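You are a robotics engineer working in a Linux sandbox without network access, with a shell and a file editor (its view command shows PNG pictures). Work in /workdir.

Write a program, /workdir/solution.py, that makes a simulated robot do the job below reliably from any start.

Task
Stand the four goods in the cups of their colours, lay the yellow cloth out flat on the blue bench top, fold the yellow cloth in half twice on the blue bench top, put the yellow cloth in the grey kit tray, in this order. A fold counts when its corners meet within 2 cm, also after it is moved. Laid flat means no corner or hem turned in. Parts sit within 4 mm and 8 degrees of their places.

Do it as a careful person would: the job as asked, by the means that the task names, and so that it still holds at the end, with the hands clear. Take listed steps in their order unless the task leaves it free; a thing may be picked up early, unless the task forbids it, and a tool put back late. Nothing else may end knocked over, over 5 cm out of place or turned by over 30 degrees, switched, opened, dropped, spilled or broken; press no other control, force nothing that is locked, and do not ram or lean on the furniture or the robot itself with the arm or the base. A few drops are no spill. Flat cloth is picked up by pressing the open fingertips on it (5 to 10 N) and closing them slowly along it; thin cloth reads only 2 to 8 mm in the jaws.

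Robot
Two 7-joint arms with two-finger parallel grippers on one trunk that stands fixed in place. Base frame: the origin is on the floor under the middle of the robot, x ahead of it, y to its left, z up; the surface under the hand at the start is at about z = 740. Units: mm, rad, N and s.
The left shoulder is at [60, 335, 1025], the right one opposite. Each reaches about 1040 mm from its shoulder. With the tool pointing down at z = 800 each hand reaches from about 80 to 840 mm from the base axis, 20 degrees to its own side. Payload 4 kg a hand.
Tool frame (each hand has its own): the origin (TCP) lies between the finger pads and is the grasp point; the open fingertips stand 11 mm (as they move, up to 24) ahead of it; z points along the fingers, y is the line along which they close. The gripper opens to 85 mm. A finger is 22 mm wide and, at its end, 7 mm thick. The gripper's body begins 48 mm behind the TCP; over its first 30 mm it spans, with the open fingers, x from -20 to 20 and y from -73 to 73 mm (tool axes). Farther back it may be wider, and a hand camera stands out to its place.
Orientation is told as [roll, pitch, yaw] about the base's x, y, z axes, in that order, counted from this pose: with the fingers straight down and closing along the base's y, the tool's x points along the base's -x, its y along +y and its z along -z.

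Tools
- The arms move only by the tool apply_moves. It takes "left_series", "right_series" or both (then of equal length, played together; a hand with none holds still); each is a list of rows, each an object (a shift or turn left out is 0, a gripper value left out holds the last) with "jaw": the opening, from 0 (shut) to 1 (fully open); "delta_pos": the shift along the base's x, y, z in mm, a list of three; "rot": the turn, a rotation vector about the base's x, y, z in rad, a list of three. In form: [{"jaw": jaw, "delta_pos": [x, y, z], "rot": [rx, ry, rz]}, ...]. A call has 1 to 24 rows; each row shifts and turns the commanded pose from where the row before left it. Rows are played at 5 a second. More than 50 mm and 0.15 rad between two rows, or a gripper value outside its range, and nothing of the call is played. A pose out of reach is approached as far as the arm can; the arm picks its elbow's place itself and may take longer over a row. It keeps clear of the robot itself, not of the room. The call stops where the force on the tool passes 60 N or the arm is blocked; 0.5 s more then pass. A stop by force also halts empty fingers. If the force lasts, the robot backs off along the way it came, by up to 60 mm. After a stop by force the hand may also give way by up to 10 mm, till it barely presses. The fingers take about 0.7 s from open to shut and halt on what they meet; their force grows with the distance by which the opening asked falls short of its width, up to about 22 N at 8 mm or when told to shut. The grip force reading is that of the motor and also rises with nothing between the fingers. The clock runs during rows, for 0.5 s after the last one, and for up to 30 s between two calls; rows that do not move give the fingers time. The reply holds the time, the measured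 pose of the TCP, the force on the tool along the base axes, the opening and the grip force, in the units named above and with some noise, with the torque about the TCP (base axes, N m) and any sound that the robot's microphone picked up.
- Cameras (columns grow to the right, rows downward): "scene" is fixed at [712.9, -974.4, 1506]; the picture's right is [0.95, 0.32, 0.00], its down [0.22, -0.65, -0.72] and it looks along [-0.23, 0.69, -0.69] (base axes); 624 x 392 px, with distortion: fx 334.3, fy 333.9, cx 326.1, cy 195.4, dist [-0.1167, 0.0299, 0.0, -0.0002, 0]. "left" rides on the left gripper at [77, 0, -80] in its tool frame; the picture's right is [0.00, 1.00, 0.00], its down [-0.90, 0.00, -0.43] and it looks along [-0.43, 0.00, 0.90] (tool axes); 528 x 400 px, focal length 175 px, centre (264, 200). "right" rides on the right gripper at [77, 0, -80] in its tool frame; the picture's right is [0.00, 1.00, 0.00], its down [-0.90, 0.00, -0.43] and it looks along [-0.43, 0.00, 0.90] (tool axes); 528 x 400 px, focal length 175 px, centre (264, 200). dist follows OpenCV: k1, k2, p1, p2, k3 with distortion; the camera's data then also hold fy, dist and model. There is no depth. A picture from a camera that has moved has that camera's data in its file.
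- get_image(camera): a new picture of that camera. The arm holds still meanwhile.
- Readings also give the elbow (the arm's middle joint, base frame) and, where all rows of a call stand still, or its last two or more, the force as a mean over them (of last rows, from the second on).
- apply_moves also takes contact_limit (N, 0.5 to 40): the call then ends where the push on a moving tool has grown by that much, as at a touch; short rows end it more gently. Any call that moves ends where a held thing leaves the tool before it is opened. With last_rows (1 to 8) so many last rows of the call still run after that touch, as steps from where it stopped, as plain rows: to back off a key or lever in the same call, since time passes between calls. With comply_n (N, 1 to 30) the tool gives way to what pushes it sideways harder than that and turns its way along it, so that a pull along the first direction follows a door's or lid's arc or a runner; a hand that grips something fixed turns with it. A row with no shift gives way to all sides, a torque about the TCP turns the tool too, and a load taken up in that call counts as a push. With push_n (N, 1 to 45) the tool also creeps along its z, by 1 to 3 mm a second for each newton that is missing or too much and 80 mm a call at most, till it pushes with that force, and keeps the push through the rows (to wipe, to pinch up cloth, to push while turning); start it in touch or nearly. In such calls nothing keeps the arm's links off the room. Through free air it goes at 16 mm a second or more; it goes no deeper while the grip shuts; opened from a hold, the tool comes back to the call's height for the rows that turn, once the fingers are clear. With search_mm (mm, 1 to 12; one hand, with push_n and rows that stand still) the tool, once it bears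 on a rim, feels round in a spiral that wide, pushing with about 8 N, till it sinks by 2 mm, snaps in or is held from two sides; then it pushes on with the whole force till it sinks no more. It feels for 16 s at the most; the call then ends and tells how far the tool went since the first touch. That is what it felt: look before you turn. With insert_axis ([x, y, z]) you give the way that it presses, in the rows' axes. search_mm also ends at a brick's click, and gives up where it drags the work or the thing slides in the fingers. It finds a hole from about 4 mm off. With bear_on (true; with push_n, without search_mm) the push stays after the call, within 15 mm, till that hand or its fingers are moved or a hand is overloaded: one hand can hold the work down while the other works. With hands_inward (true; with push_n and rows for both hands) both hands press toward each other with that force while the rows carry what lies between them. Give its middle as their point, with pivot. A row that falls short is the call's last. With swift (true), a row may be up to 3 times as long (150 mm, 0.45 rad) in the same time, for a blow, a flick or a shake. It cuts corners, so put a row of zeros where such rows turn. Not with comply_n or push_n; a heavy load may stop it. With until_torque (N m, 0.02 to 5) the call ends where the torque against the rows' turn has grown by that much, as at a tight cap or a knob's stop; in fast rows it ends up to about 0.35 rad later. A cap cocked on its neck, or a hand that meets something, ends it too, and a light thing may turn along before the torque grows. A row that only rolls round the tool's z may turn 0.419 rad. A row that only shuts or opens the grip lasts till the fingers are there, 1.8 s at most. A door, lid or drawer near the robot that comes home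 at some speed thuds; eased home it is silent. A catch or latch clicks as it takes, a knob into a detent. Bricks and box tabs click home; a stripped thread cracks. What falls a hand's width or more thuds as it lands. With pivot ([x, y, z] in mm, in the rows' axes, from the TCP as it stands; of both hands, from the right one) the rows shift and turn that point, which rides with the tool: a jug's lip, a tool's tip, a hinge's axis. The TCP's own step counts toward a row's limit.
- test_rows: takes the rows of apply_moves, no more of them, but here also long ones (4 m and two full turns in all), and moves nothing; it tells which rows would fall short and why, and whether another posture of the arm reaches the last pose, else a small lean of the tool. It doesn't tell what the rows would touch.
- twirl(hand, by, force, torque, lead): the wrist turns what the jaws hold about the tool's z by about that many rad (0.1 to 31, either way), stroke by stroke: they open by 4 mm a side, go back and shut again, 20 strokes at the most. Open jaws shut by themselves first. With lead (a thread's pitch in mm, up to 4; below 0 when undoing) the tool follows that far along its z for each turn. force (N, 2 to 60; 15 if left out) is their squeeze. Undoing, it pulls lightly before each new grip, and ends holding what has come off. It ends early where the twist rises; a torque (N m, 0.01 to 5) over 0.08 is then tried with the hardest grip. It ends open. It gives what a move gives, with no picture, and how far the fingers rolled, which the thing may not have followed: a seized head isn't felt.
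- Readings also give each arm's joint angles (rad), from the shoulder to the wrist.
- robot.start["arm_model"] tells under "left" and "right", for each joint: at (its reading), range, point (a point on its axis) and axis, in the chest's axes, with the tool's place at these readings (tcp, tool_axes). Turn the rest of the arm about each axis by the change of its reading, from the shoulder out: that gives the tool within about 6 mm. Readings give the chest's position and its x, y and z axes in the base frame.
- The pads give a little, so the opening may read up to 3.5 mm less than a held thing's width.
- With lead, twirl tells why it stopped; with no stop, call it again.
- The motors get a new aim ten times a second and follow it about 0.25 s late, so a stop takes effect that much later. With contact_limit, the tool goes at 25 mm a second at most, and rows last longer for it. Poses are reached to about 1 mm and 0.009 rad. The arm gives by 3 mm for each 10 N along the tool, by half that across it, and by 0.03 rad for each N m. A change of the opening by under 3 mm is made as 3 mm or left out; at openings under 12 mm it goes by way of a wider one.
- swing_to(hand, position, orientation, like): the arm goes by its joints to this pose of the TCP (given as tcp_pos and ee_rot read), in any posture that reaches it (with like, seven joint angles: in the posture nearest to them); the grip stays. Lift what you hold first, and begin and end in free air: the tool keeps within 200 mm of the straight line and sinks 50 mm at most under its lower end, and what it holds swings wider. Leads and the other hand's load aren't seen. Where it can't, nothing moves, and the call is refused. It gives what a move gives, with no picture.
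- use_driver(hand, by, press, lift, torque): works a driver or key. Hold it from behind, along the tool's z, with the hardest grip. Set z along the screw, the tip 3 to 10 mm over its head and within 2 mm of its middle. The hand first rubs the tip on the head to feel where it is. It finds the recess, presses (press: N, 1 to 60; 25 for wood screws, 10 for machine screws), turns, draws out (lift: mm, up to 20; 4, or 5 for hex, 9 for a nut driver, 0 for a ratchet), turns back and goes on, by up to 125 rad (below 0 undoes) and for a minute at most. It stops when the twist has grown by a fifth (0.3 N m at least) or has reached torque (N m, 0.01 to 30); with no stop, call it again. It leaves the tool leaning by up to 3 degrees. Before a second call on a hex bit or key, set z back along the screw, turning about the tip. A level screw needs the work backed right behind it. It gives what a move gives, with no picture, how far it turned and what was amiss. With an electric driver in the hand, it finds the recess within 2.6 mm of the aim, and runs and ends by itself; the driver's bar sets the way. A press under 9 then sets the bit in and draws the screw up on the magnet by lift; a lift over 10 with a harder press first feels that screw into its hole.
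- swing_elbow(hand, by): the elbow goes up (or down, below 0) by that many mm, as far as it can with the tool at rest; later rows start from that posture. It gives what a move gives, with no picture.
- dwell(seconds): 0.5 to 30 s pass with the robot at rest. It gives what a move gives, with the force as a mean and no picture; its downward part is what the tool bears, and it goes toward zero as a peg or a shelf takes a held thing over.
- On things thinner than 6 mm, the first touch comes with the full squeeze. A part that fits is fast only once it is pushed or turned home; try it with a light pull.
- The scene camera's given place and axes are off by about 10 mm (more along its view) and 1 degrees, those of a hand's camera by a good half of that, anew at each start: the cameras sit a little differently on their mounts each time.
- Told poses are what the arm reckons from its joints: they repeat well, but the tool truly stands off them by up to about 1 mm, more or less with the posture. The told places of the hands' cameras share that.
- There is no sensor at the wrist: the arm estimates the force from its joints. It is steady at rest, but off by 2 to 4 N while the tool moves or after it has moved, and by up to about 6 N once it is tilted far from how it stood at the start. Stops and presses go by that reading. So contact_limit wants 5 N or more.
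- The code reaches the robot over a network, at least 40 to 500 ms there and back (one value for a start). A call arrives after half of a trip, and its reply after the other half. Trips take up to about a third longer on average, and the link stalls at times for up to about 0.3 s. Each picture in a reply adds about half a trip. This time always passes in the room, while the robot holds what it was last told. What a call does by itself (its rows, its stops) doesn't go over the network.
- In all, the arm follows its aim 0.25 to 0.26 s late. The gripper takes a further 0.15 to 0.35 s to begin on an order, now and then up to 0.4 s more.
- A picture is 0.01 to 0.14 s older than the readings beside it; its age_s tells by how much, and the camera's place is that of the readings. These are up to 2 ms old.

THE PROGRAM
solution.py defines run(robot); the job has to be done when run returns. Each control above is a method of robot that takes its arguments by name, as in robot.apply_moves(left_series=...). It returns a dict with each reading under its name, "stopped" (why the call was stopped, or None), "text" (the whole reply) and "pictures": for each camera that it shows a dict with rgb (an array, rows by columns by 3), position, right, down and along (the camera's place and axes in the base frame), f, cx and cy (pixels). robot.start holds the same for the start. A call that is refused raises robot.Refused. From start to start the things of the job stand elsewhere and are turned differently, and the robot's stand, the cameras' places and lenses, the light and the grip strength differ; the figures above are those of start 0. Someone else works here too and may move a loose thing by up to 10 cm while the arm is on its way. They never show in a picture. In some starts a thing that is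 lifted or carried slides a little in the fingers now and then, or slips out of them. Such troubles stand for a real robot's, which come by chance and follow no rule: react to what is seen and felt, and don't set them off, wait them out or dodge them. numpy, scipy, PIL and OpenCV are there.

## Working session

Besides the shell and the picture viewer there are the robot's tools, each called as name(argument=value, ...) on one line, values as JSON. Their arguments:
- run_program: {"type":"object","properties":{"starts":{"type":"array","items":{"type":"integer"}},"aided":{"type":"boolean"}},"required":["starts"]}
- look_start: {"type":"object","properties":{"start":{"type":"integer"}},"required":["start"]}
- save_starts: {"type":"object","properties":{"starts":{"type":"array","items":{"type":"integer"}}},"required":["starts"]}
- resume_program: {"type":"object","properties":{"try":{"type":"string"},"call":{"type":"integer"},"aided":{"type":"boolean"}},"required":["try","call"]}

Start 0 reads:
t: 0.0
left_tcp_pos: [430.5, 161.1, 1068.5]
left_ee_rot: [0.0, 0.0, 0.0]
left_contact_force: [0.1, 0.0, 0.1]
left_torque: [0.0, 0.02, 0.0]
left_gripper_width: 85.1
left_gripper_force: 0.0
left_joint angles: [-0.047, 0.295, -0.641, 1.499, 0.178, 1.405, 2.539]
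left_elbow: [178.8, 342.1, 1428.0]
right_tcp_pos: [462.5, -286.0, 1038.9]
right_ee_rot: [0.0, -0.002, -0.002]
right_contact_force: [0.0, -0.1, -0.1]
right_torque: [0.02, -0.01, 0.01]
right_gripper_width: 85.1
right_gripper_force: 0.1
right_joint angles: [-0.735, 0.649, -1.471, 1.571, 0.648, 1.508, 2.384]
right_elbow: [236.9, -505.0, 1364.1]
chest position: [-0.2, 0.1, 1024.9]
chest axes: [[1.0, -0.0002, 0.0], [0.0002, 1.0, 0.0], [0.0, 0.0, 1.0]]
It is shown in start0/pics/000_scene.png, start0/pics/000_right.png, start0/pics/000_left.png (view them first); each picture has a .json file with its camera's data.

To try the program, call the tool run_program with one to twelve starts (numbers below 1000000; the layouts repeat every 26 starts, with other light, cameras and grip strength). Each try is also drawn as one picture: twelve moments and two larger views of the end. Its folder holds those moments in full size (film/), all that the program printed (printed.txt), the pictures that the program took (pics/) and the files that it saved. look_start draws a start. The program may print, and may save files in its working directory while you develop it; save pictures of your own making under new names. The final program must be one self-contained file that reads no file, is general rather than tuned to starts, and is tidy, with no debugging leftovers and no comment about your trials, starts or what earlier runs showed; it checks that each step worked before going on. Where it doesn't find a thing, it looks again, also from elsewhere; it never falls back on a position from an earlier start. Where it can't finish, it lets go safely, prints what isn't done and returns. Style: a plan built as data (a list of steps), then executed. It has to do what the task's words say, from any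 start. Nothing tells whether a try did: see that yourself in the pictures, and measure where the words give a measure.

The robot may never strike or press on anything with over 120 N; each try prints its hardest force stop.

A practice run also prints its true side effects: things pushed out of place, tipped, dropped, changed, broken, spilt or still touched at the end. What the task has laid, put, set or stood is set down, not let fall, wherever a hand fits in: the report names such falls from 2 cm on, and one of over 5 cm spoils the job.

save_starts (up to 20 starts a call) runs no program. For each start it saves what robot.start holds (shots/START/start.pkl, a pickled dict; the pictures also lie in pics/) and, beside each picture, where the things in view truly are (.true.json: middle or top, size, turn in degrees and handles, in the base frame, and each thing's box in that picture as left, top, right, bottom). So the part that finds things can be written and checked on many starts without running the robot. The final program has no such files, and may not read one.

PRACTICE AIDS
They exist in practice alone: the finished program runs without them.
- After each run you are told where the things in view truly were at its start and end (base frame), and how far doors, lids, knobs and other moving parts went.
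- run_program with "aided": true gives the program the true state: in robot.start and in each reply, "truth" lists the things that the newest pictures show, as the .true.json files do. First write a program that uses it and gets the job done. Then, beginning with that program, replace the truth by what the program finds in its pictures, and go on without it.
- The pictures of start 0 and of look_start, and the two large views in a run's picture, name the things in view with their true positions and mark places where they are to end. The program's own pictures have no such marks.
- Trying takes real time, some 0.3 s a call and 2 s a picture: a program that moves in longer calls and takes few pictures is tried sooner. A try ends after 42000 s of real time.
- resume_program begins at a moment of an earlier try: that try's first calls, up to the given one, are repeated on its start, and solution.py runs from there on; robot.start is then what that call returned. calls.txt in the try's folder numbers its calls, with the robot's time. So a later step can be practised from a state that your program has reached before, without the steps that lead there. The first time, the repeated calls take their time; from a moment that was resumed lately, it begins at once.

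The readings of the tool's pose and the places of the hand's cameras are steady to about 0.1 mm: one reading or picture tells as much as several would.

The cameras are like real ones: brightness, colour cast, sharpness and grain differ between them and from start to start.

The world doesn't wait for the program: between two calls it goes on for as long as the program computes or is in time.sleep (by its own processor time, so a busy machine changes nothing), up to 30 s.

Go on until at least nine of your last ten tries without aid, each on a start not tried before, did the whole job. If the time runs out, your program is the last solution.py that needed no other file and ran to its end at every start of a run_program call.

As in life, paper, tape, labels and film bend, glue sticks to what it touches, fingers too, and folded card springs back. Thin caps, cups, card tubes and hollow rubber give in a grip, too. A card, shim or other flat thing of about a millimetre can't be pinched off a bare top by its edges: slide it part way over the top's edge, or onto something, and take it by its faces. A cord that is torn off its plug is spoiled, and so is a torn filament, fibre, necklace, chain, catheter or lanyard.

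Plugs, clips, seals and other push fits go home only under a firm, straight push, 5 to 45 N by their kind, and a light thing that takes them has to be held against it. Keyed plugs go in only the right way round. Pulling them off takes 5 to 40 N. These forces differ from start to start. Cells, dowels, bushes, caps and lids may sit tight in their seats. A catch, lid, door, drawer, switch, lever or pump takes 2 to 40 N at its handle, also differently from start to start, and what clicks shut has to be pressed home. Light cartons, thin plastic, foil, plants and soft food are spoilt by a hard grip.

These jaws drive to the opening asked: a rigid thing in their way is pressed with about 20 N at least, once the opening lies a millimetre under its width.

```bash
cd /workdir; ls -laR . | head -60; nproc; free -g; python3 -V; cat start0/pics/*.json
```

```text
.:
total 16
drwxr-xr-x  4 agent agent 4096 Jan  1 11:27 .
drwxr-xr-x 22 root  root  4096 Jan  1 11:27 ..
drwxr-xr-x  2 agent agent 4096 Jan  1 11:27 pics
drwxr-xr-x  3 agent agent 4096 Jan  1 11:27 start0

./pics:
total 8
drwxr-xr-x 2 agent agent 4096 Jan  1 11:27 .
drwxr-xr-x 4 agent agent 4096 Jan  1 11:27 ..

./start0:
total 12
drwxr-xr-x 3 agent agent 4096 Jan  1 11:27 .
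drwxr-xr-x 4 agent agent 4096 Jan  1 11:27 ..
drwxr-xr-x 2 agent agent 4096 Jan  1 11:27 pics

./start0/pics:
total 844
drwxr-xr-x 2 agent agent   4096 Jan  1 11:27 .
drwxr-xr-x 3 agent agent   4096 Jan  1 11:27 ..
-rw-r--r-- 1 agent agent    194 Jan  1  1970 000_left.json
-rw-r--r-- 1 agent agent 266464 Jan  1  1970 000_left.png
-rw-r--r-- 1 agent agent    195 Jan  1  1970 000_right.json
-rw-r--r-- 1 agent agent 275346 Jan  1  1970 000_right.png
-rw-r--r-- 1 agent agent    271 Jan  1  1970 000_scene.json
-rw-r--r-- 1 agent agent 294287 Jan  1  1970 000_scene.png
2
               total        used        free      shared  buff/cache   available
Mem:               3           0           3           0           0           3
Swap:              0           0           0
Python 3.13.15
{"position": [353.7, 161.8, 1147.5], "right": [0.0017, 1.0, 0.0004], "down": [0.9019, -0.0017, 0.4319], "along": [0.4319, -0.0003, -0.9019], "f": 175.4, "cx": 264.0, "cy": 200.0, "age_s": 0.102}{"position": [385.8, -286.5, 1118.3], "right": [0.0037, 1.0, 0.0009], "down": [0.9017, -0.0038, 0.4324], "along": [0.4324, -0.0009, -0.9017], "f": 175.4, "cx": 264.0, "cy": 200.0, "age_s": 0.108}{"position": [712.9, -974.4, 1506.0], "right": [0.9484, 0.317, 0.0], "down": [0.2186, -0.6541, -0.7241], "along": [-0.2295, 0.6868, -0.6897], "f": 334.3, "cx": 326.1, "cy": 195.4, "fy": 333.9, "dist": [-0.1167, 0.0299, 0.0, -0.0002, 0], "model": "radial", "age_s": 0.117}
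```

View /workdir/start0/pics/000_scene.png

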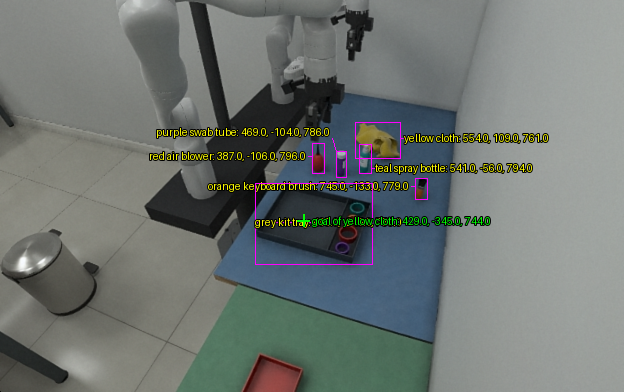

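View /workdir/start0/pics/000_left.png

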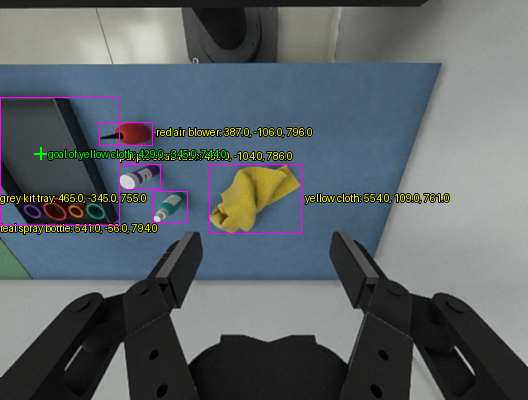

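View /workdir/start0/pics/000_right.png

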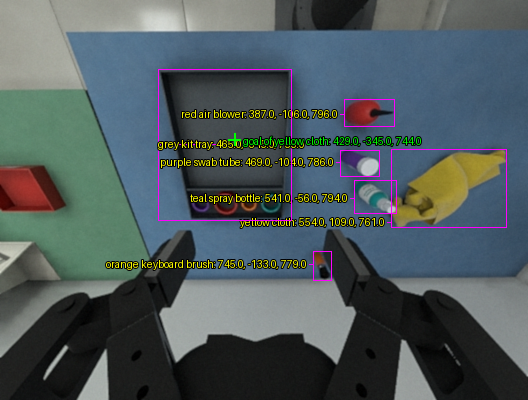

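save_starts(starts=[0,1,2,3,4,5,6,7,8,9,10,11,12])

```text
shots/0: start.pkl, pics/000_scene.true.json, pics/000_right.true.json, pics/000_left.true.json
shots/1: start.pkl, pics/000_scene.true.json, pics/000_right.true.json, pics/000_left.true.json
shots/2: start.pkl, pics/000_scene.true.json, pics/000_right.true.json, pics/000_left.true.json
shots/3: start.pkl, pics/000_scene.true.json, pics/000_right.true.json, pics/000_left.true.json
shots/4: start.pkl, pics/000_scene.true.json, pics/000_right.true.json, pics/000_left.true.json
shots/5: start.pkl, pics/000_scene.true.json, pics/000_right.true.json, pics/000_left.true.json
shots/6: start.pkl, pics/000_scene.true.json, pics/000_right.true.json, pics/000_left.true.json
shots/7: start.pkl, pics/000_scene.true.json, pics/000_right.true.json, pics/000_left.true.json
shots/8: start.pkl, pics/000_scene.true.json, pics/000_right.true.json, pics/000_left.true.json
shots/9: start.pkl, pics/000_scene.true.json, pics/000_right.true.json, pics/000_left.true.json
shots/10: start.pkl, pics/000_scene.true.json, pics/000_right.true.json, pics/000_left.true.json
shots/11: start.pkl, pics/000_scene.true.json, pics/000_right.true.json, pics/000_left.true.json
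shots/12: start.pkl, pics/000_scene.true.json, pics/000_right.true.json, pics/000_left.true.json
```

```bash
cd /workdir; ls -R shots | head -40; ls pics | head; pip list 2>/dev/null
```

```text
shots:
0
1
10
11
12
2
3
4
5
6
7
8
9

shots/0:
pics
start.pkl

shots/0/pics:
000_left.json
000_left.png
000_left.true.json
000_right.json
000_right.png
000_right.true.json
000_scene.json
000_scene.png
000_scene.true.json

shots/1:
pics
start.pkl

shots/1/pics:
000_left.json
000_left.png
000_left.true.json
000_right.json
000_right.png
```

save_starts(starts=[13,14,15,16,17,18,19,20,21,22,23,24,25])

```text
shots/13: start.pkl, pics/000_scene.true.json, pics/000_right.true.json, pics/000_left.true.json
shots/14: start.pkl, pics/000_scene.true.json, pics/000_right.true.json, pics/000_left.true.json
shots/15: start.pkl, pics/000_scene.true.json, pics/000_right.true.json, pics/000_left.true.json
shots/16: start.pkl, pics/000_scene.true.json, pics/000_right.true.json, pics/000_left.true.json
shots/17: start.pkl, pics/000_scene.true.json, pics/000_right.true.json, pics/000_left.true.json
shots/18: start.pkl, pics/000_scene.true.json, pics/000_right.true.json, pics/000_left.true.json
shots/19: start.pkl, pics/000_scene.true.json, pics/000_right.true.json, pics/000_left.true.json
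shots/20: start.pkl, pics/000_scene.true.json, pics/000_right.true.json, pics/000_left.true.json
shots/21: start.pkl, pics/000_scene.true.json, pics/000_right.true.json, pics/000_left.true.json
shots/22: start.pkl, pics/000_scene.true.json, pics/000_right.true.json, pics/000_left.true.json
shots/23: start.pkl, pics/000_scene.true.json, pics/000_right.true.json, pics/000_left.true.json
shots/24: start.pkl, pics/000_scene.true.json, pics/000_right.true.json, pics/000_left.true.json
shots/25: start.pkl, pics/000_scene.true.json, pics/000_right.true.json, pics/000_left.true.json
```

```bash
cd /workdir; mkdir -p dev view; cat > dev/summ.py <<'E'
import pickle,json,numpy as np
for s in range(26):
    d=pickle.load(open(f'shots/{s}/start.pkl','rb'))
    th={}
    for c in ['scene','left','right']:
        for t in json.load(open(f'shots/{s}/pics/000_{c}.true.json'))['things']:
            th[t['name']+('_top' if 'top' in t else '')]=t
    print('== start',s,'L',d['left_tcp_pos'],d['left_ee_rot'],'R',d['right_tcp_pos'],'scene',d['pictures']['scene']['position'], d['pictures']['left']['f'],d['pictures']['left'].get('dist'))
    for n,t in th.items():
        print('   ',n,{k:v for k,v in t.items() if k not in('name','box','corners','tilt')})
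E
python3 dev/summ.py | tr -d "'" | sed 's/\.0//g' | head -120
```

```text
== start 0 L [430.5, 161.1, 1068.5] [0, 0, 0] R [462.5, -286, 1038.9] scene [ 712.9 -974.4 1506. ] 175.4 None
    teal spray bottle {centre: [541, -56, 794], size: [34, 34, 109], yaw: -56, foot_top_z: [740, 849]}
    orange keyboard brush {centre: [745, -133, 779], size: [27, 27, 79], yaw: 116, foot_top_z: [740, 819]}
    red air blower {centre: [387, -106, 796], size: [42, 42, 112], yaw: -158, foot_top_z: [740, 852]}
    purple swab tube {centre: [469, -104, 786], size: [29, 29, 92], yaw: 141, foot_top_z: [740, 832]}
    yellow cloth {centre: [554, 109, 761], top_z: 803, own_corners: [[528, 75, 741], [626, 55, 741], [534, 49, 741], [510, 249, 741]], lies_open: 0.24}
    blue bench top_top {top: [555, -55, 740], size: [1090, 570], yaw: -90}
    grey kit tray_top {top: [429, -345, 744], size: [210, 208], yaw: -90}
    grey kit tray {centre: [465, -345, 755], size: [216, 286, 30], yaw: -90, foot_top_z: [740, 770]}
== start 1 L [489.9, 234.7, 1022.3] [0, 0, 0] R [478.1, -258.8, 1073.8] scene [ 685.7 -781.8 1716.9] 175.4 None
    teal spray bottle {centre: [861, -117, 794], size: [34, 34, 109], yaw: 150, foot_top_z: [740, 849]}
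    orange keyboard brush {centre: [639, -76, 779], size: [27, 27, 79], yaw: 112, foot_top_z: [740, 819]}
    red air blower {centre: [539, -30, 796], size: [42, 42, 112], yaw: -55, foot_top_z: [740, 852]}
    purple swab tube {centre: [643, -129, 786], size: [29, 29, 92], yaw: 140, foot_top_z: [740, 832]}
    yellow cloth {centre: [659, 121, 765], top_z: 813, own_corners: [[613, 96, 741], [697, 53, 741], [611, 76, 775], [702, 255, 743]], lies_open: 0.23}
    blue bench top_top {top: [705, -5, 740], size: [1090, 570], yaw: -90}
    grey kit tray_top {top: [579, -295, 744], size: [210, 208], yaw: -90}
    grey kit tray {centre: [615, -295, 755], size: [216, 286, 30], yaw: -90, foot_top_z: [740, 770]}
== start 2 L [431, 160.2, 1099.3] [0, 0, 0] R [420.8, -184.2, 1067] scene [ 250.  -805.4 1612.7] 175.4 None
    teal spray bottle {centre: [706, -3, 794], size: [34, 34, 109], yaw: -160, foot_top_z: [740, 849]}
    orange keyboard brush {centre: [465, -101, 779], size: [27, 27, 79], yaw: 68, foot_top_z: [740, 819]}
    red air blower {centre: [715, -242, 796], size: [42, 42, 112], yaw: 25, foot_top_z: [740, 852]}
    purple swab tube {centre: [556, -35, 786], size: [29, 29, 92], yaw: 19, foot_top_z: [740, 832]}
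    yellow cloth {centre: [611, 158, 766], top_z: 821, own_corners: [[584, 125, 741], [682, 102, 741], [579, 91, 774], [604, 272, 742]], lies_open: 0.19}
    blue bench top_top {top: [605, -5, 740], size: [1090, 570], yaw: -90}
    grey kit tray_top {top: [479, -295, 744], size: [210, 208], yaw: -90}
    grey kit tray {centre: [515, -295, 755], size: [216, 286, 30], yaw: -90, foot_top_z: [740, 770]}
== start 3 L [437.2, 144.7, 1064.3] [0, -002, 0] R [495.5, -223.9, 1004.2] scene [ 736.2 -889.2 1630.7] 175.4 None
    teal spray bottle {centre: [714, -79, 794], size: [34, 34, 109], yaw: 163, foot_top_z: [740, 849]}
    orange keyboard brush {centre: [592, -41, 779], size: [27, 27, 79], yaw: 65, foot_top_z: [740, 819]}
    red air blower {centre: [823, -162, 796], size: [42, 42, 112], yaw: 114, foot_top_z: [740, 852]}
    purple swab tube {centre: [428, -155, 786], size: [29, 29, 92], yaw: -10, foot_top_z: [740, 832]}
    yellow cloth {centre: [603, 101, 760], top_z: 805, own_corners: [[558, 76, 741], [634, 20, 741], [564, 50, 765], [645, 255, 742]], lies_open: 0.24}
    blue bench top_top {top: [655, -55, 740], size: [1090, 570], yaw: -90}
    grey kit tray_top {top: [529, -345, 744], size: [210, 208], yaw: -90}
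    grey kit tray {centre: [565, -345, 755], size: [216, 286, 30], yaw: -90, foot_top_z: [740, 770]}
== start 4 L [510, 186.8, 1035.2] [002, -002, -002] R [522.5, -262.4, 998.8] scene [ 819.1 -845.1 1645.3] 175.4 None
    teal spray bottle {centre: [599, -152, 794], size: [34, 34, 109], yaw: 38, foot_top_z: [740, 849]}
    orange keyboard brush {centre: [658, -190, 779], size: [27, 27, 79], yaw: -27, foot_top_z: [740, 819]}
    red air blower {centre: [806, -264, 796], size: [42, 42, 112], yaw: 120, foot_top_z: [740, 852]}
    purple swab tube {centre: [409, -172, 786], size: [29, 29, 92], yaw: -106, foot_top_z: [740, 832]}
    yellow cloth {centre: [564, 165, 763], top_z: 808, own_corners: [[519, 130, 741], [600, 76, 741], [526, 100, 776], [579, 299, 742]], lies_open: 0.22}
    blue bench top_top {top: [655, -55, 740], size: [1090, 570], yaw: -90}
    grey kit tray_top {top: [529, -345, 744], size: [210, 208], yaw: -90}
    grey kit tray {centre: [565, -345, 755], size: [216, 286, 30], yaw: -90, foot_top_z: [740, 770]}
== start 5 L [428.2, 167.6, 1069.1] [-002, 002, -002] R [471.7, -269.1, 1027.8] scene [ 875.1 -998.2 1448. ] 175.4 None
    teal spray bottle {centre: [696, -45, 794], size: [34, 34, 109], yaw: -1, foot_top_z: [740, 849]}
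    orange keyboard brush {centre: [619, -188, 779], size: [27, 27, 79], yaw: 175, foot_top_z: [740, 819]}
    red air blower {centre: [736, -174, 796], size: [42, 42, 112], yaw: -34, foot_top_z: [740, 852]}
    purple swab tube {centre: [586, -87, 786], size: [29, 29, 92], yaw: 108, foot_top_z: [740, 832]}
    yellow cloth {centre: [653, 75, 765], top_z: 814, own_corners: [[601, 59, 741], [674, 0, 741], [605, -6, 758], [733, 206, 743]], lies_open: 0.2}
    blue bench top_top {top: [705, -55, 740], size: [1090, 570], yaw: -90}
    grey kit tray_top {top: [579, -345, 744], size: [210, 208], yaw: -90}
    grey kit tray {centre: [615, -345, 755], size: [216, 286, 30], yaw: -90, foot_top_z: [740, 770]}
== start 6 L [436.6, 144.1, 1079.6] [0, 0, 0] R [477.5, -260.2, 1025.7] scene [ 690.4 -675.4 1778.6] 175.4 None
    teal spray bottle {centre: [492, -139, 794], size: [34, 34, 109], yaw: -84, foot_top_z: [740, 849]}
    orange keyboard brush {centre: [713, -96, 779], size: [27, 27, 79], yaw: 71, foot_top_z: [740, 819]}
    red air blower {centre: [514, -10, 796], size: [42, 42, 112], yaw: 30, foot_top_z: [740, 852]}
    purple swab tube {centre: [562, -79, 786], size: [29, 29, 92], yaw: -69, foot_top_z: [740, 832]}
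    yellow cloth {centre: [478, 134, 766], top_z: 809, own_corners: [[439, 101, 741], [524, 48, 743], [441, 47, 766], [475, 258, 741]], lies_open: 0.19}
    blue bench top_top {top: [555, -5, 740], size: [1090, 570], yaw: -90}
    grey kit tray_top {top: [429, -295, 744], size: [210, 208], yaw: -90}
    grey kit tray {centre: [465, -295, 755], size: [216, 286, 30], yaw: -90, foot_top_z: [740, 770]}
== start 7 L [406.5, 215.7, 1095.9] [0, -002, 0] R [453.8, -75.1, 1086] scene [ 798.8 -838.6 1489.3] 175.4 None
    teal spray bottle {centre: [861, -47, 794], size: [34, 34, 109], yaw: 50, foot_top_z: [740, 849]}
    orange keyboard brush {centre: [562, 117, 779], size: [27, 27, 79], yaw: 131, foot_top_z: [740, 819]}
    red air blower {centre: [713, 16, 796], size: [42, 42, 112], yaw: 170, foot_top_z: [740, 852]}
    purple swab tube {centre: [619, 79, 786], size: [29, 29, 92], yaw: -39, foot_top_z: [740, 832]}
    yellow cloth {centre: [659, 336, 764], top_z: 811, own_corners: [[606, 317, 741], [676, 259, 741], [599, 291, 755], [711, 452, 741]], lies_open: 0.19}
    blue bench top_top {top: [705, 95, 740], size: [1090, 570], yaw: -90}
    grey kit tray_top {top: [579, -195, 744], size: [210, 208], yaw: -90}
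    grey kit tray {centre: [615, -195, 755], size: [216, 286, 30], yaw: -90, foot_top_z: [740, 770]}
== start 8 L [422, 182.8, 1085.5] [0, 0, 0] R [482.3, -251.3, 1071.3] scene [ 825.  -779.2 1676.7] 175.4 None
    teal spray bottle {centre: [716, -56, 794], size: [34, 34, 109], yaw: 64, foot_top_z: [740, 849]}
    orange keyboard brush {centre: [436, -91, 779], size: [27, 27, 79], yaw: 45, foot_top_z: [740, 819]}
    red air blower {centre: [586, -94, 796], size: [42, 42, 112], yaw: 13, foot_top_z: [740, 852]}
    purple swab tube {centre: [507, -74, 786], size: [29, 29, 92], yaw: -93, foot_top_z: [740, 832]}
    yellow cloth {centre: [658, 193, 761], top_z: 803, own_corners: [[617, 186, 741], [704, 122, 741], [680, 87, 785], [694, 327, 742]], lies_open: 0.22}
    blue bench top_top {top: [655, -5, 740], size: [1090, 570], yaw: -90}
    grey kit tray_top {top: [529, -295, 744], size: [210, 208], yaw: -90}
    grey kit tray {centre: [565, -295, 755], size: [216, 286, 30], yaw: -90, foot_top_z: [740, 770]}
== start 9 L [521.5, 152.6, 1033.9] [0, 0, -002] R [464.4, -282.4, 1093] scene [ 669.9 -734.6 1774.8] 175.4 None
    teal spray bottle {centre: [551, -169, 794], size: [34, 34, 109], yaw: -104, foot_top_z: [740, 849]}
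    orange keyboard brush {centre: [537, -71, 779], size: [27, 27, 79], yaw: 157, foot_top_z: [740, 819]}
    red air blower {centre: [753, -196, 796], size: [42, 42, 112], yaw: 167, foot_top_z: [740, 852]}
    purple swab tube {centre: [441, -121, 786], size: [29, 29, 92], yaw: 91, foot_top_z: [740, 832]}
    yellow cloth {centre: [497, 89, 765], top_z: 827, own_corners: [[461, 82, 741], [534, 7, 741], [455, 29, 787], [540, 208, 750]], lies_open: 0.19}
    blue bench top_top {top: [555, -55, 740], size: [1090, 570], yaw: -90}
    grey kit tray_top {top: [429, -345, 744], size: [210, 208], yaw: -90}
    grey kit tray {centre: [465, -345, 755], size: [216, 286, 30], yaw: -90, foot_top_z: [740, 770]}
== start 10 L [434.6, 150.7, 1052.2] [0, 0, 0] R [476.7, -260.8, 1077.7] scene [ 321.7 -949.9 1481.3] 175.4 None
    teal spray bottle {centre: [559, -45, 794], size: [34, 34, 109], yaw: -119, foot_top_z: [740, 849]}
    orange keyboard brush {centre: [581, -260, 779], size: [27, 27, 79], yaw: -64, foot_top_z: [740, 819]}
    red air blower {centre: [701, -128, 796], size: [42, 42, 112], yaw: -79, foot_top_z: [740, 852]}
    purple swab tube {centre: [526, -177, 786], size: [29, 29, 92], yaw: 121, foot_top_z: [740, 832]}
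    yellow cloth {centre: [436, 216, 761], top_z: 798, own_corners: [[386, 187, 741], [467, 135, 741], [378, 168, 741], [481, 339, 741]], lies_open: 0.22}
    blue bench top_top {top: [505, -5, 740], size: [1090, 570], yaw: -90}
    grey kit tray_top {top: [362, -72, 744], size: [210, 208], yaw: -174}
    grey kit tray {centre: [366, -108, 755], size: [216, 286, 30], yaw: -174, foot_top_z: [740, 770]}
== start 11 L [504.9, 200.2, 1003.3] [0, 0, 0] R [507.1, -197.3, 1034.5] scene [  548.6 -1621.5  1817.4] 175.4 None
    teal spray bottle {centre: [747, -89, 794], size: [34, 34, 109], yaw: -22, foot_top_z: [740, 849]}
    orange keyboard brush {centre: [711, 30, 779], size: [27, 27, 79], yaw: -175, foot_top_z: [740, 819]}
    red air blower {centre: [868, -184, 796], size: [42, 42, 112], yaw: -43, foot_top_z: [740, 852]}
    purple swab tube {centre: [563, 39, 786], size: [29, 29, 92], yaw: -96, foot_top_z: [740, 832]}
    yellow cloth {centre: [687, 147, 763], top_z: 804, own_corners: [[636, 131, 741], [686, 51, 741], [615, 101, 763], [767, 224, 741]], lies_open: 0.18}
    blue bench top_top {top: [705, -5, 740], size: [1090, 570], yaw: -90}
    grey kit tray_top {top: [579, -295, 744], size: [210, 208], yaw: -90}
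    grey kit tray {centre: [615, -295, 755], size: [216, 286, 30], yaw: -90, foot_top_z: [740, 770]}
== start 12 L [488.1, 354.4, 1007.1] [0, -002, 0] R [509.7, -188.3, 1036.5] scene [ 588.9 -622.2 1758.4] 175.4 None
    teal spray bottle {centre: [655, 109, 794], size: [34, 34, 109], yaw: -40, foot_top_z: [740, 849]}
    orange keyboard brush {centre: [593, -32, 779], size: [27, 27, 79], yaw: 96, foot_top_z: [740, 819]}
    red air blower {centre: [764, -57, 796], size: [42, 42, 112], yaw: 41, foot_top_z: [740, 852]}
    purple swab tube {centre: [395, -7, 786], size: [29, 29, 92], yaw: 70, foot_top_z: [740, 832]}
    yellow cloth {centre: [595, 271, 760], top_z: 804, own_corners: [[552, 288, 741], [593, 195, 741], [553, 233, 779], [686, 379, 744]], lies_open: 0.22}
    blue bench top_top {top: [605, 95, 740], size: [1090, 570], yaw: -90}
    grey kit tray_top {top: [479, -195, 744], size: [210, 208], yaw: -90}
    grey kit tray {centre: [515, -195, 755], size: [216, 286, 30], yaw: -90, foot_top_z: [740, 770]}
== start 13 L [534, 99.6, 995.6] [-002, 0, -003] R [497.1, -219.4, 1010.9] scene [ 682.  -952.6 1594. ] 175.4 None
    teal spray bottle {centre: [686, -132, 794], size: [34, 34, 109], yaw: 143, foot_top_z: [740, 849]}
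    orange keyboard brush {centre: [529, -163, 779], size: [27, 27, 79], yaw: -151, foot_top_z: [740, 819]}
```

```bash
cd /workdir; cat > dev/mont.py <<'E'
import pickle,numpy as np,cv2,sys
def mont(starts,out):
    rows=[]
    for s in starts:
        d=pickle.load(open(f'shots/{s}/start.pkl','rb'))
        ims=[]
        for c in ['scene','right','left']:
            im=d['pictures'][c]['rgb'][:,:,::-1].copy()
            im=cv2.copyMakeBorder(im,0,400-im.shape[0],0,0,cv2.BORDER_CONSTANT)
            cv2.putText(im,f'{s} {c}',(5,15),0,0.5,(0,255,255),1)
            ims.append(im)
        rows.append(np.hstack(ims))
    w=max(r.shape[1] for r in rows)
    cv2.imwrite(out,np.vstack([cv2.copyMakeBorder(r,0,0,0,w-r.shape[1],cv2.BORDER_CONSTANT) for r in rows]))
mont([1,2,3,4],'view/m1.png'); mont([5,6,7,8],'view/m2.png')
E
python3 dev/mont.py
```

```text
(no output)
```

View /workdir/view/m1.png

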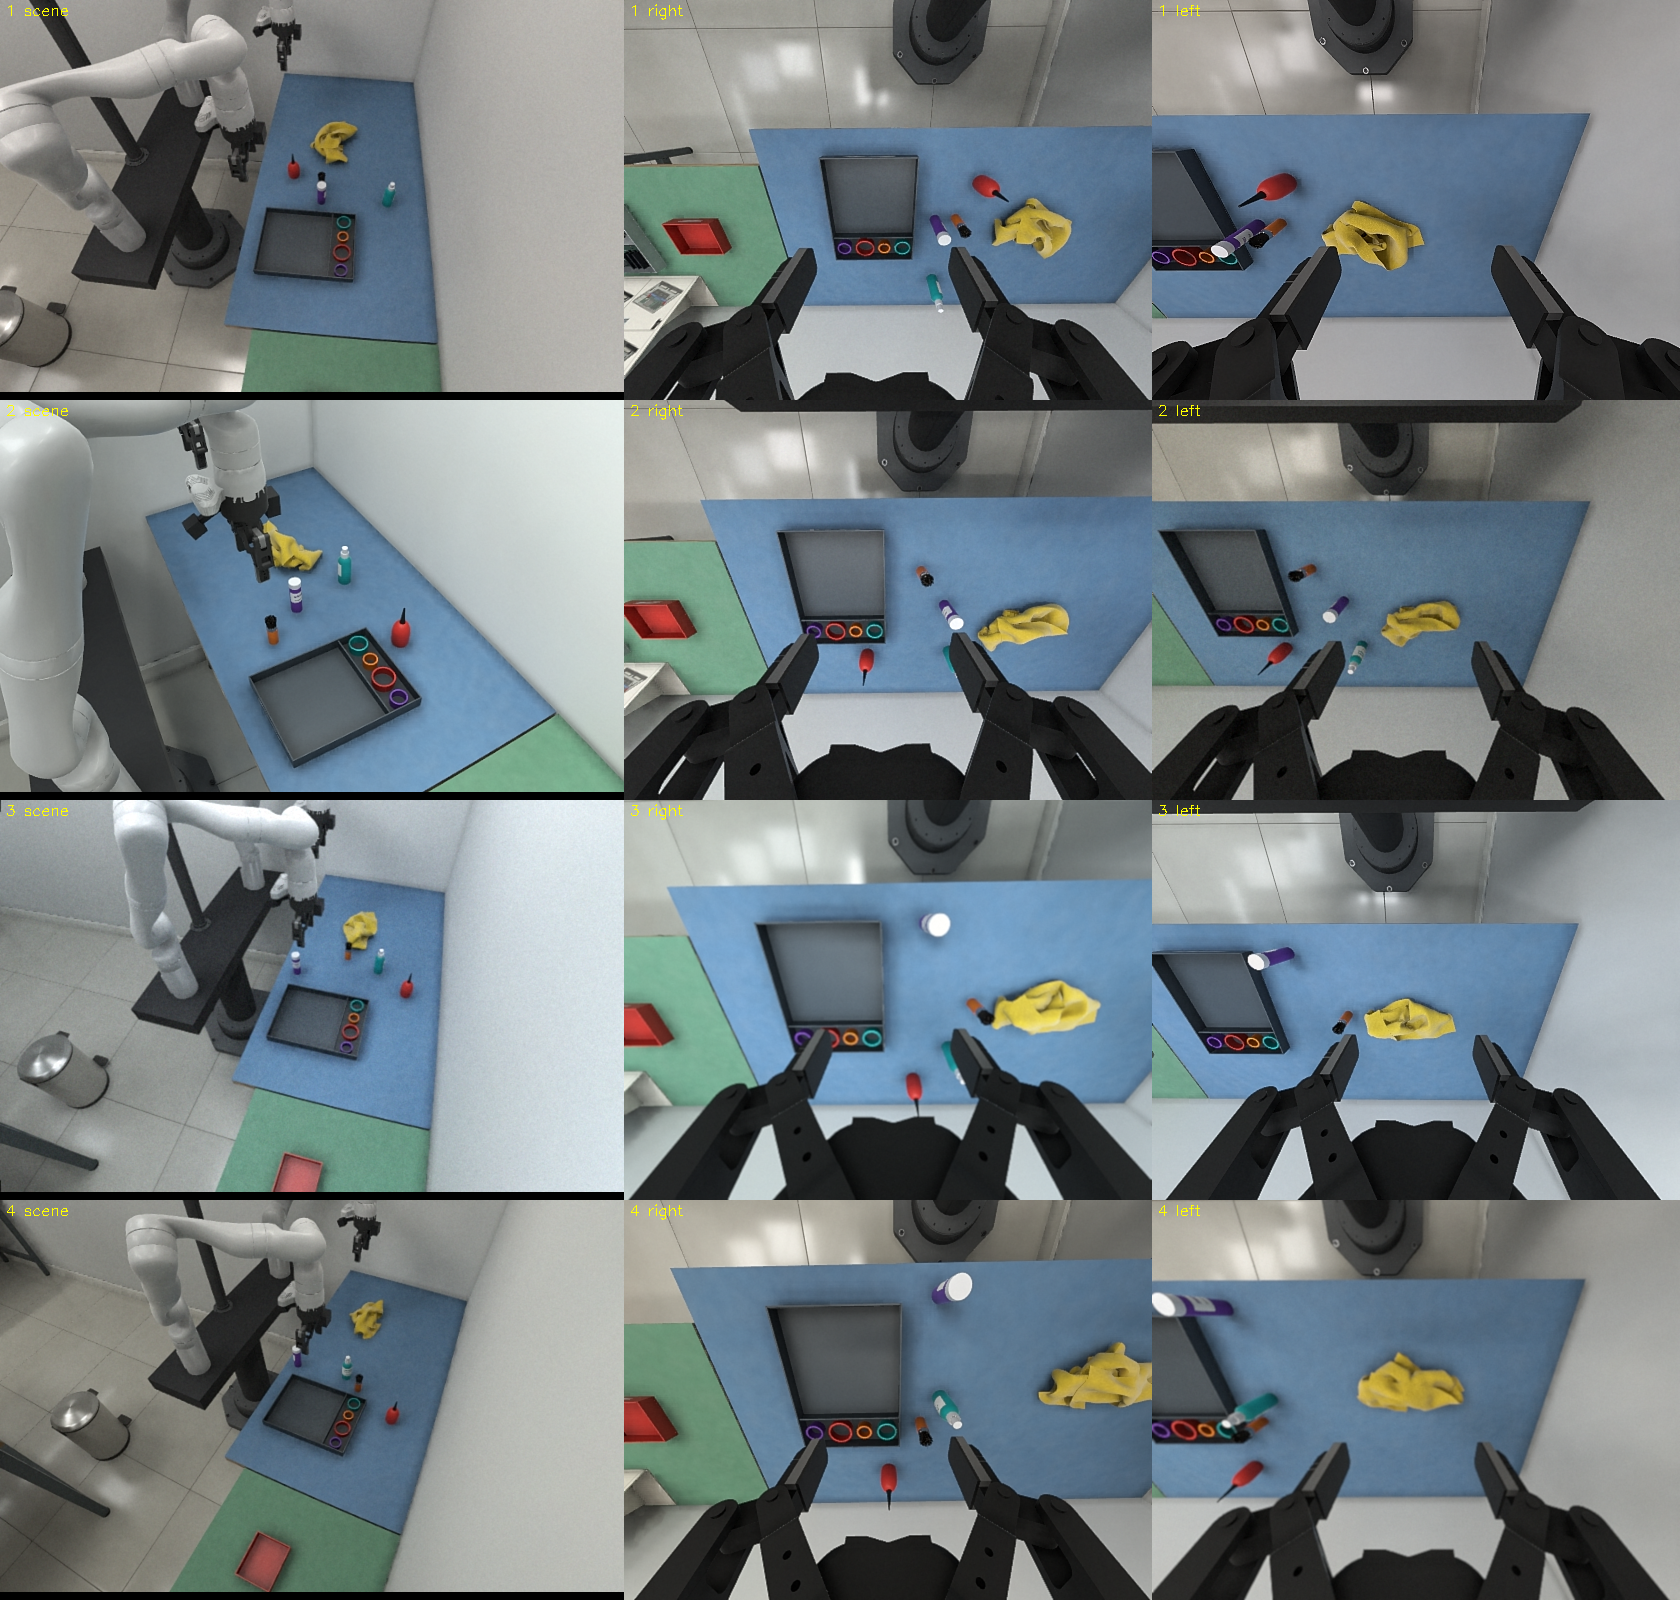

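```bash
cd /workdir; cat > dev/summ.py <<'E'
import pickle,json,numpy as np
for s in range(26):
    d=pickle.load(open(f'shots/{s}/start.pkl','rb'))
    th={}
    for c in ['scene','left','right']:
        for t in json.load(open(f'shots/{s}/pics/000_{c}.true.json'))['things']:
            th[t['name']+('_top' if 'top' in t else '')]=t
    f=lambda v:','.join(str(int(round(x))) for x in v)
    o=f'{s:2d} bench {f(th["blue bench top_top"]["top"])} {th["blue bench top_top"]["yaw"]:.0f} tray {f(th["grey kit tray"]["centre"][:2])} {th["grey kit tray"]["yaw"]:.0f} '
    for n,t in th.items():
        if n.split()[0] in('teal','orange','red','purple','yellow'): o+=f' {n[0]}:{f(t["centre"][:2])}'
    for h in ['left','right']:
        p=d['pictures'][h]
        o+=f' |{f(p["position"]-np.array(d[h+"_tcp_pos"]))} {p["along"][0]:.2f} {p["f"]:.0f}'
    print(o,len(th))
E
python3 dev/summ.py; cat > dev/mont.py <<'E'
import pickle,numpy as np,cv2,sys
ims=[]
for s in range(5,26):
    d=pickle.load(open(f'shots/{s}/start.pkl','rb'))
    im=d['pictures']['scene']['rgb'][:,:,::-1].copy()
    im=cv2.resize(im,(468,294),interpolation=cv2.INTER_AREA)
    cv2.putText(im,f'{s}',(5,15),0,0.5,(0,255,255),1)
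    ims.append(im)
ims=ims[:20]
cv2.imwrite('view/m2.png',np.vstack([np.hstack(ims[i:i+4]) for i in range(0,20,4)]))
E
python3 dev/mont.py
```

```text
 0 bench 555,-55,740 -90 tray 465,-345 -90  t:541,-56 o:745,-133 r:387,-106 p:469,-104 y:554,109 |-77,1,79 0.43 175 |-77,0,79 0.43 175 8
 1 bench 705,-5,740 -90 tray 615,-295 -90  t:861,-117 o:639,-76 r:539,-30 p:643,-129 y:659,121 |-77,-1,79 0.43 175 |-77,1,79 0.43 175 8
 2 bench 605,-5,740 -90 tray 515,-295 -90  t:706,-3 o:465,-101 r:715,-242 p:556,-35 y:611,158 |-77,1,79 0.43 175 |-76,-1,79 0.43 175 8
 3 bench 655,-55,740 -90 tray 565,-345 -90  t:714,-79 o:592,-41 r:823,-162 p:428,-155 y:603,101 |-75,1,74 0.43 175 |-77,-1,79 0.43 175 8
 4 bench 655,-55,740 -90 tray 565,-345 -90  t:599,-152 o:658,-190 r:806,-264 p:409,-172 y:564,165 |-76,0,79 0.43 175 |-78,-1,79 0.43 175 8
 5 bench 705,-55,740 -90 tray 615,-345 -90  t:696,-45 o:619,-188 r:736,-174 p:586,-87 y:653,75 |-76,0,79 0.43 175 |-78,0,80 0.43 175 8
 6 bench 555,-5,740 -90 tray 465,-295 -90  t:492,-139 o:713,-96 r:514,-10 p:562,-79 y:478,134 |-76,1,79 0.43 175 |-78,-1,79 0.43 175 8
 7 bench 705,95,740 -90 tray 615,-195 -90  t:861,-47 o:562,117 r:713,16 p:619,79 y:659,336 |-77,-1,79 0.43 175 |-77,1,80 0.43 175 8
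 8 bench 655,-5,740 -90 tray 565,-295 -90  t:716,-56 o:436,-91 r:586,-94 p:507,-74 y:658,193 |-77,0,79 0.43 175 |-77,1,79 0.43 175 8
 9 bench 555,-55,740 -90 tray 465,-345 -90  t:551,-169 o:537,-71 r:753,-196 p:441,-121 y:497,89 |-77,-1,79 0.43 175 |-77,1,79 0.43 175 8
10 bench 505,-5,740 -90 tray 366,-108 -174  t:559,-45 o:581,-260 r:701,-128 p:526,-177 y:436,216 |-78,0,79 0.43 175 |-76,0,79 0.43 175 8
11 bench 705,-5,740 -90 tray 615,-295 -90  t:747,-89 o:711,30 r:868,-184 p:563,39 y:687,147 |-76,1,79 0.43 175 |-77,-1,79 0.43 175 8
12 bench 605,95,740 -90 tray 515,-195 -90  t:655,109 o:593,-32 r:764,-57 p:395,-7 y:595,271 |-76,0,79 0.43 175 |-77,-1,80 0.43 175 8
13 bench 655,-55,740 -90 tray 565,-345 -90  t:686,-132 o:529,-163 r:427,-151 p:617,-141 y:583,131 |-77,1,79 0.43 175 |-76,-1,79 0.43 175 8
14 bench 655,-5,740 -90 tray 565,-295 -90  t:811,-53 o:524,-102 r:426,30 p:660,-46 y:527,192 |-78,0,79 0.43 175 |-77,0,80 0.43 175 8
15 bench 605,-5,740 -90 tray 515,-295 -90  t:746,-191 o:544,-49 r:670,-112 p:431,-112 y:556,253 |-77,0,79 0.43 175 |-78,0,79 0.43 175 8
16 bench 505,-5,740 -90 tray 415,-295 -90  t:603,-130 o:453,-68 r:515,-25 p:290,-95 y:408,183 |-76,1,79 0.43 175 |-77,-1,80 0.43 175 8
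17 bench 605,-55,740 -90 tray 515,-345 -90  t:418,-161 o:799,-159 r:596,-70 p:596,-175 y:515,73 |-74,-1,73 0.43 175 |-78,1,79 0.43 175 8
18 bench 505,-5,740 -90 tray 415,-295 -90  t:466,0 o:671,-139 r:301,-126 p:510,-88 y:399,237 |-77,-1,79 0.43 175 |-77,1,80 0.43 175 8
19 bench 705,-55,740 -90 tray 615,-345 -90  t:709,-114 o:563,-12 r:535,-173 p:653,-39 y:686,120 |-78,0,80 0.43 175 |-76,0,79 0.43 175 8
20 bench 605,-55,740 -90 tray 515,-345 -90  t:552,-98 o:649,-198 r:716,-110 p:446,-132 y:496,139 |-77,-1,79 0.43 175 |-77,1,80 0.43 175 8
21 bench 705,-5,740 -90 tray 615,-295 -90  t:700,-122 o:503,16 r:689,27 p:636,-126 y:602,119 |-76,0,79 0.43 175 |-78,0,80 0.43 175 8
22 bench 655,45,740 -90 tray 565,-245 -90  t:812,-75 o:613,81 r:604,-71 p:517,5 y:572,256 |-76,1,79 0.43 175 |-77,-1,80 0.43 175 8
23 bench 505,-5,740 -90 tray 415,-295 -90  t:598,-187 o:448,2 r:463,-69 p:518,19 y:469,121 |-78,1,79 0.43 175 |-76,0,79 0.43 175 8
24 bench 505,-5,740 -90 tray 415,-295 -90  t:471,-70 o:714,-107 r:630,-66 p:348,-77 y:514,135 |-76,0,79 0.43 175 |-78,-1,80 0.43 175 8
25 bench 505,-5,740 -90 tray 415,-295 -90  t:426,-55 o:329,-99 r:557,-50 p:594,-117 y:474,126 |-78,0,79 0.43 175 |-76,1,79 0.43 175 8
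```

View /workdir/view/m2.png

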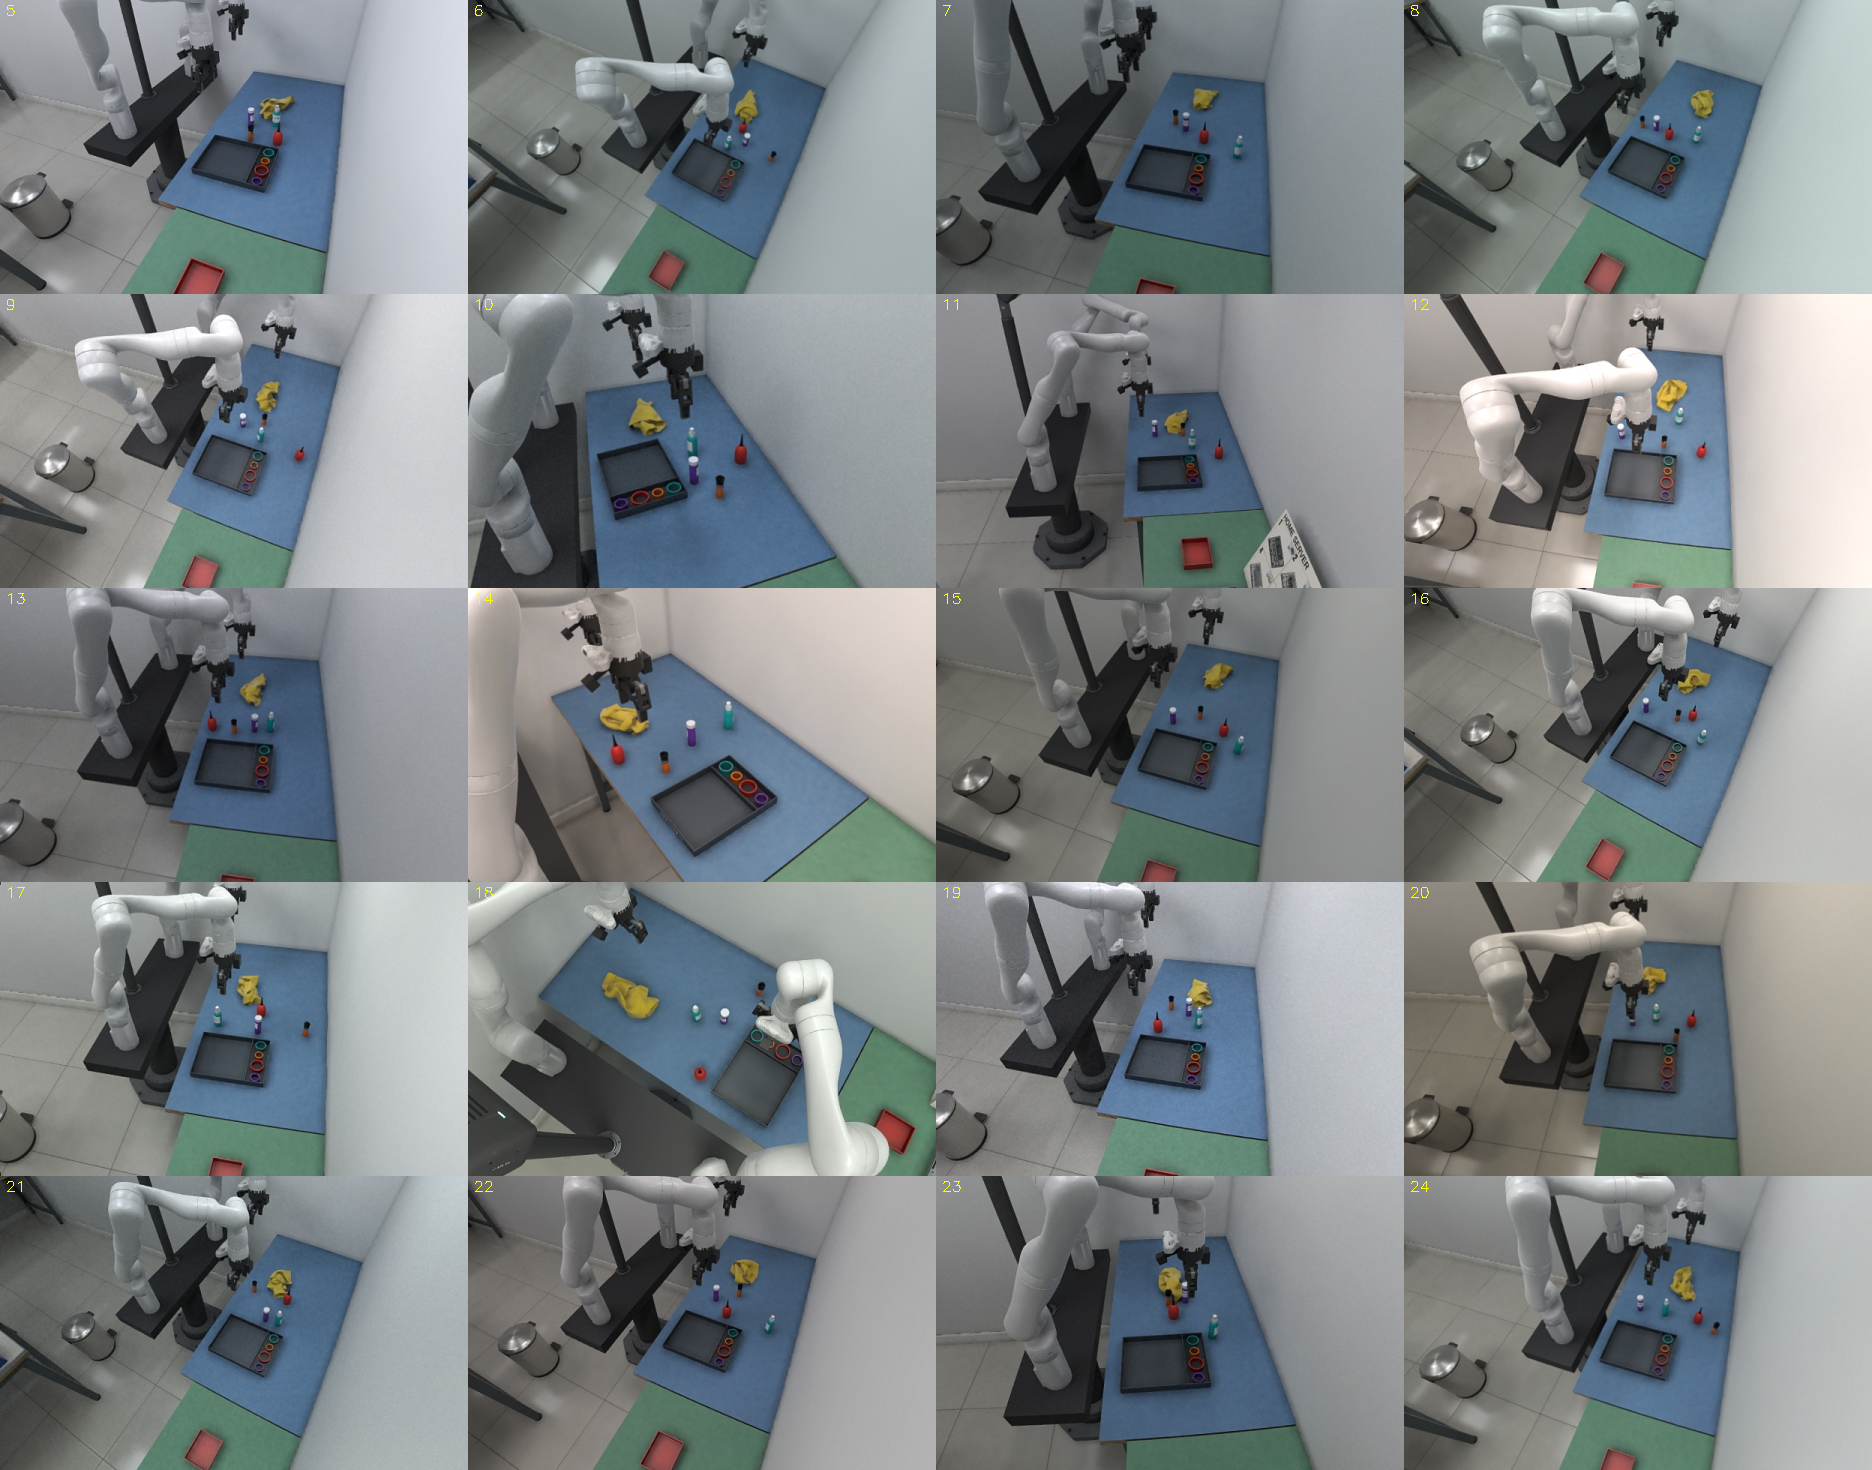

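```bash
cd /workdir; cat > dev/base0.py <<'E'
import numpy as np, cv2, pickle, time, json
from scipy.spatial.transform import Rotation as Rot
R0=np.diag([-1.,1.,-1.])
def rpy(r=0,p=0,y=0): return Rot.from_euler('xyz',[r,p,y]).as_matrix()@R0
class Rig:
    def __init__(s,robot):
        s.r=robot; s.last=robot.start; s.log=[]; s.n=0
        s.log.append(('start',robot.start))
    def pos(s,h): return np.array(s.last[h+'_tcp_pos'],float)
    def rot(s,h): return rpy(*s.last[h+'_ee_rot'])
    def call(s,name,**k):
        t=time.time()
        r=getattr(s.r,name)(**k)
        if 'left_tcp_pos' in r: s.last=r
        s.log.append((name,r)); s.n+=1
        print(s.n,name,'t',r.get('t'),'real %.1f'%(time.time()-t),'stop',r.get('stopped'),*[(h[0],r.get(h+'_tcp_pos'),r.get(h+'_contact_force'),r.get(h+'_gripper_width')) for h in('left','right')],list(r.get('pictures',{})))
        return r
    def move(s,step=45,rstep=0.14,hold=0,opts={},**t):
        # t: hand=(pos,R,jaw)
        n=1;d={}
        for h,(p,R,j) in t.items():
            dp=np.zeros(3) if p is None else np.array(p,float)-s.pos(h)
            dr=np.zeros(3) if R is None else Rot.from_matrix(R@s.rot(h).T).as_rotvec()
            d[h]=(dp,dr,j); n=max(n,int(np.ceil(np.linalg.norm(dp)/step)),int(np.ceil(np.linalg.norm(dr)/rstep)))
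        ser={}
        for h,(dp,dr,j) in d.items():
            row={'delta_pos':list(dp/n),'rot':list(dr/n)}
            if j is not None: row['jaw']=j
            ser[h+'_series']=[row]*n+[{'delta_pos':[0,0,0]}]*hold
        return s.rows(ser,**opts)
    def rows(s,ser,**opts):
        n=len(next(iter(ser.values())))
        for i in range(0,n,24):
            r=s.call('apply_moves',**{k:v[i:i+24] for k,v in ser.items()},**opts)
            if r['stopped']: break
        return r
    def pic(s,c): return s.call('get_image',camera=c)
    def save(s): pickle.dump(s.log,open('log.pkl','wb'))
    def truth(s,name):
        for n,r in s.log[::-1]:
            for t in r.get('truth',[]) or []:
                if t['name']==name: return t
E
cat dev/base0.py > solution.py; cat >> solution.py <<'E'
def run(robot):
    g=Rig(robot)
    try: go(g)
    finally: g.save()
def go(g):
    print(type(g.last['truth']),g.last['truth'])
    print([a for a in dir(g.r) if not a.startswith('_')])
    c=np.array(g.truth('yellow cloth')['centre'])
    r=g.move(left=([c[0]-20,c[1],880],rpy(),1),right=([540,-345,860],rpy(),1))
    print(r['text'],r.keys())
    r=g.pic('left'); print(r['text'],r.keys()); g.pic('right')
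    g.move(left=([c[0],c[1],765],rpy(),1),right=([600,-345,810],rpy(0,0.43,0),1))
    g.pic('right')
    g.move(left=(None,None,0),hold=3)
    g.move(left=([c[0],c[1]+50,1100],rpy(),0),right=([560,-250,900],rpy(),1))
    g.move(right=([c[0],-150,950],rpy(0,0,np.pi/2),1))
    g.move(right=([c[0],-80,930],rpy(0,-1.1,np.pi/2),1))
    g.pic('right');g.pic('left');g.pic('scene')
    print(g.truth('yellow cloth'))
E
```

```text
(no output)
```

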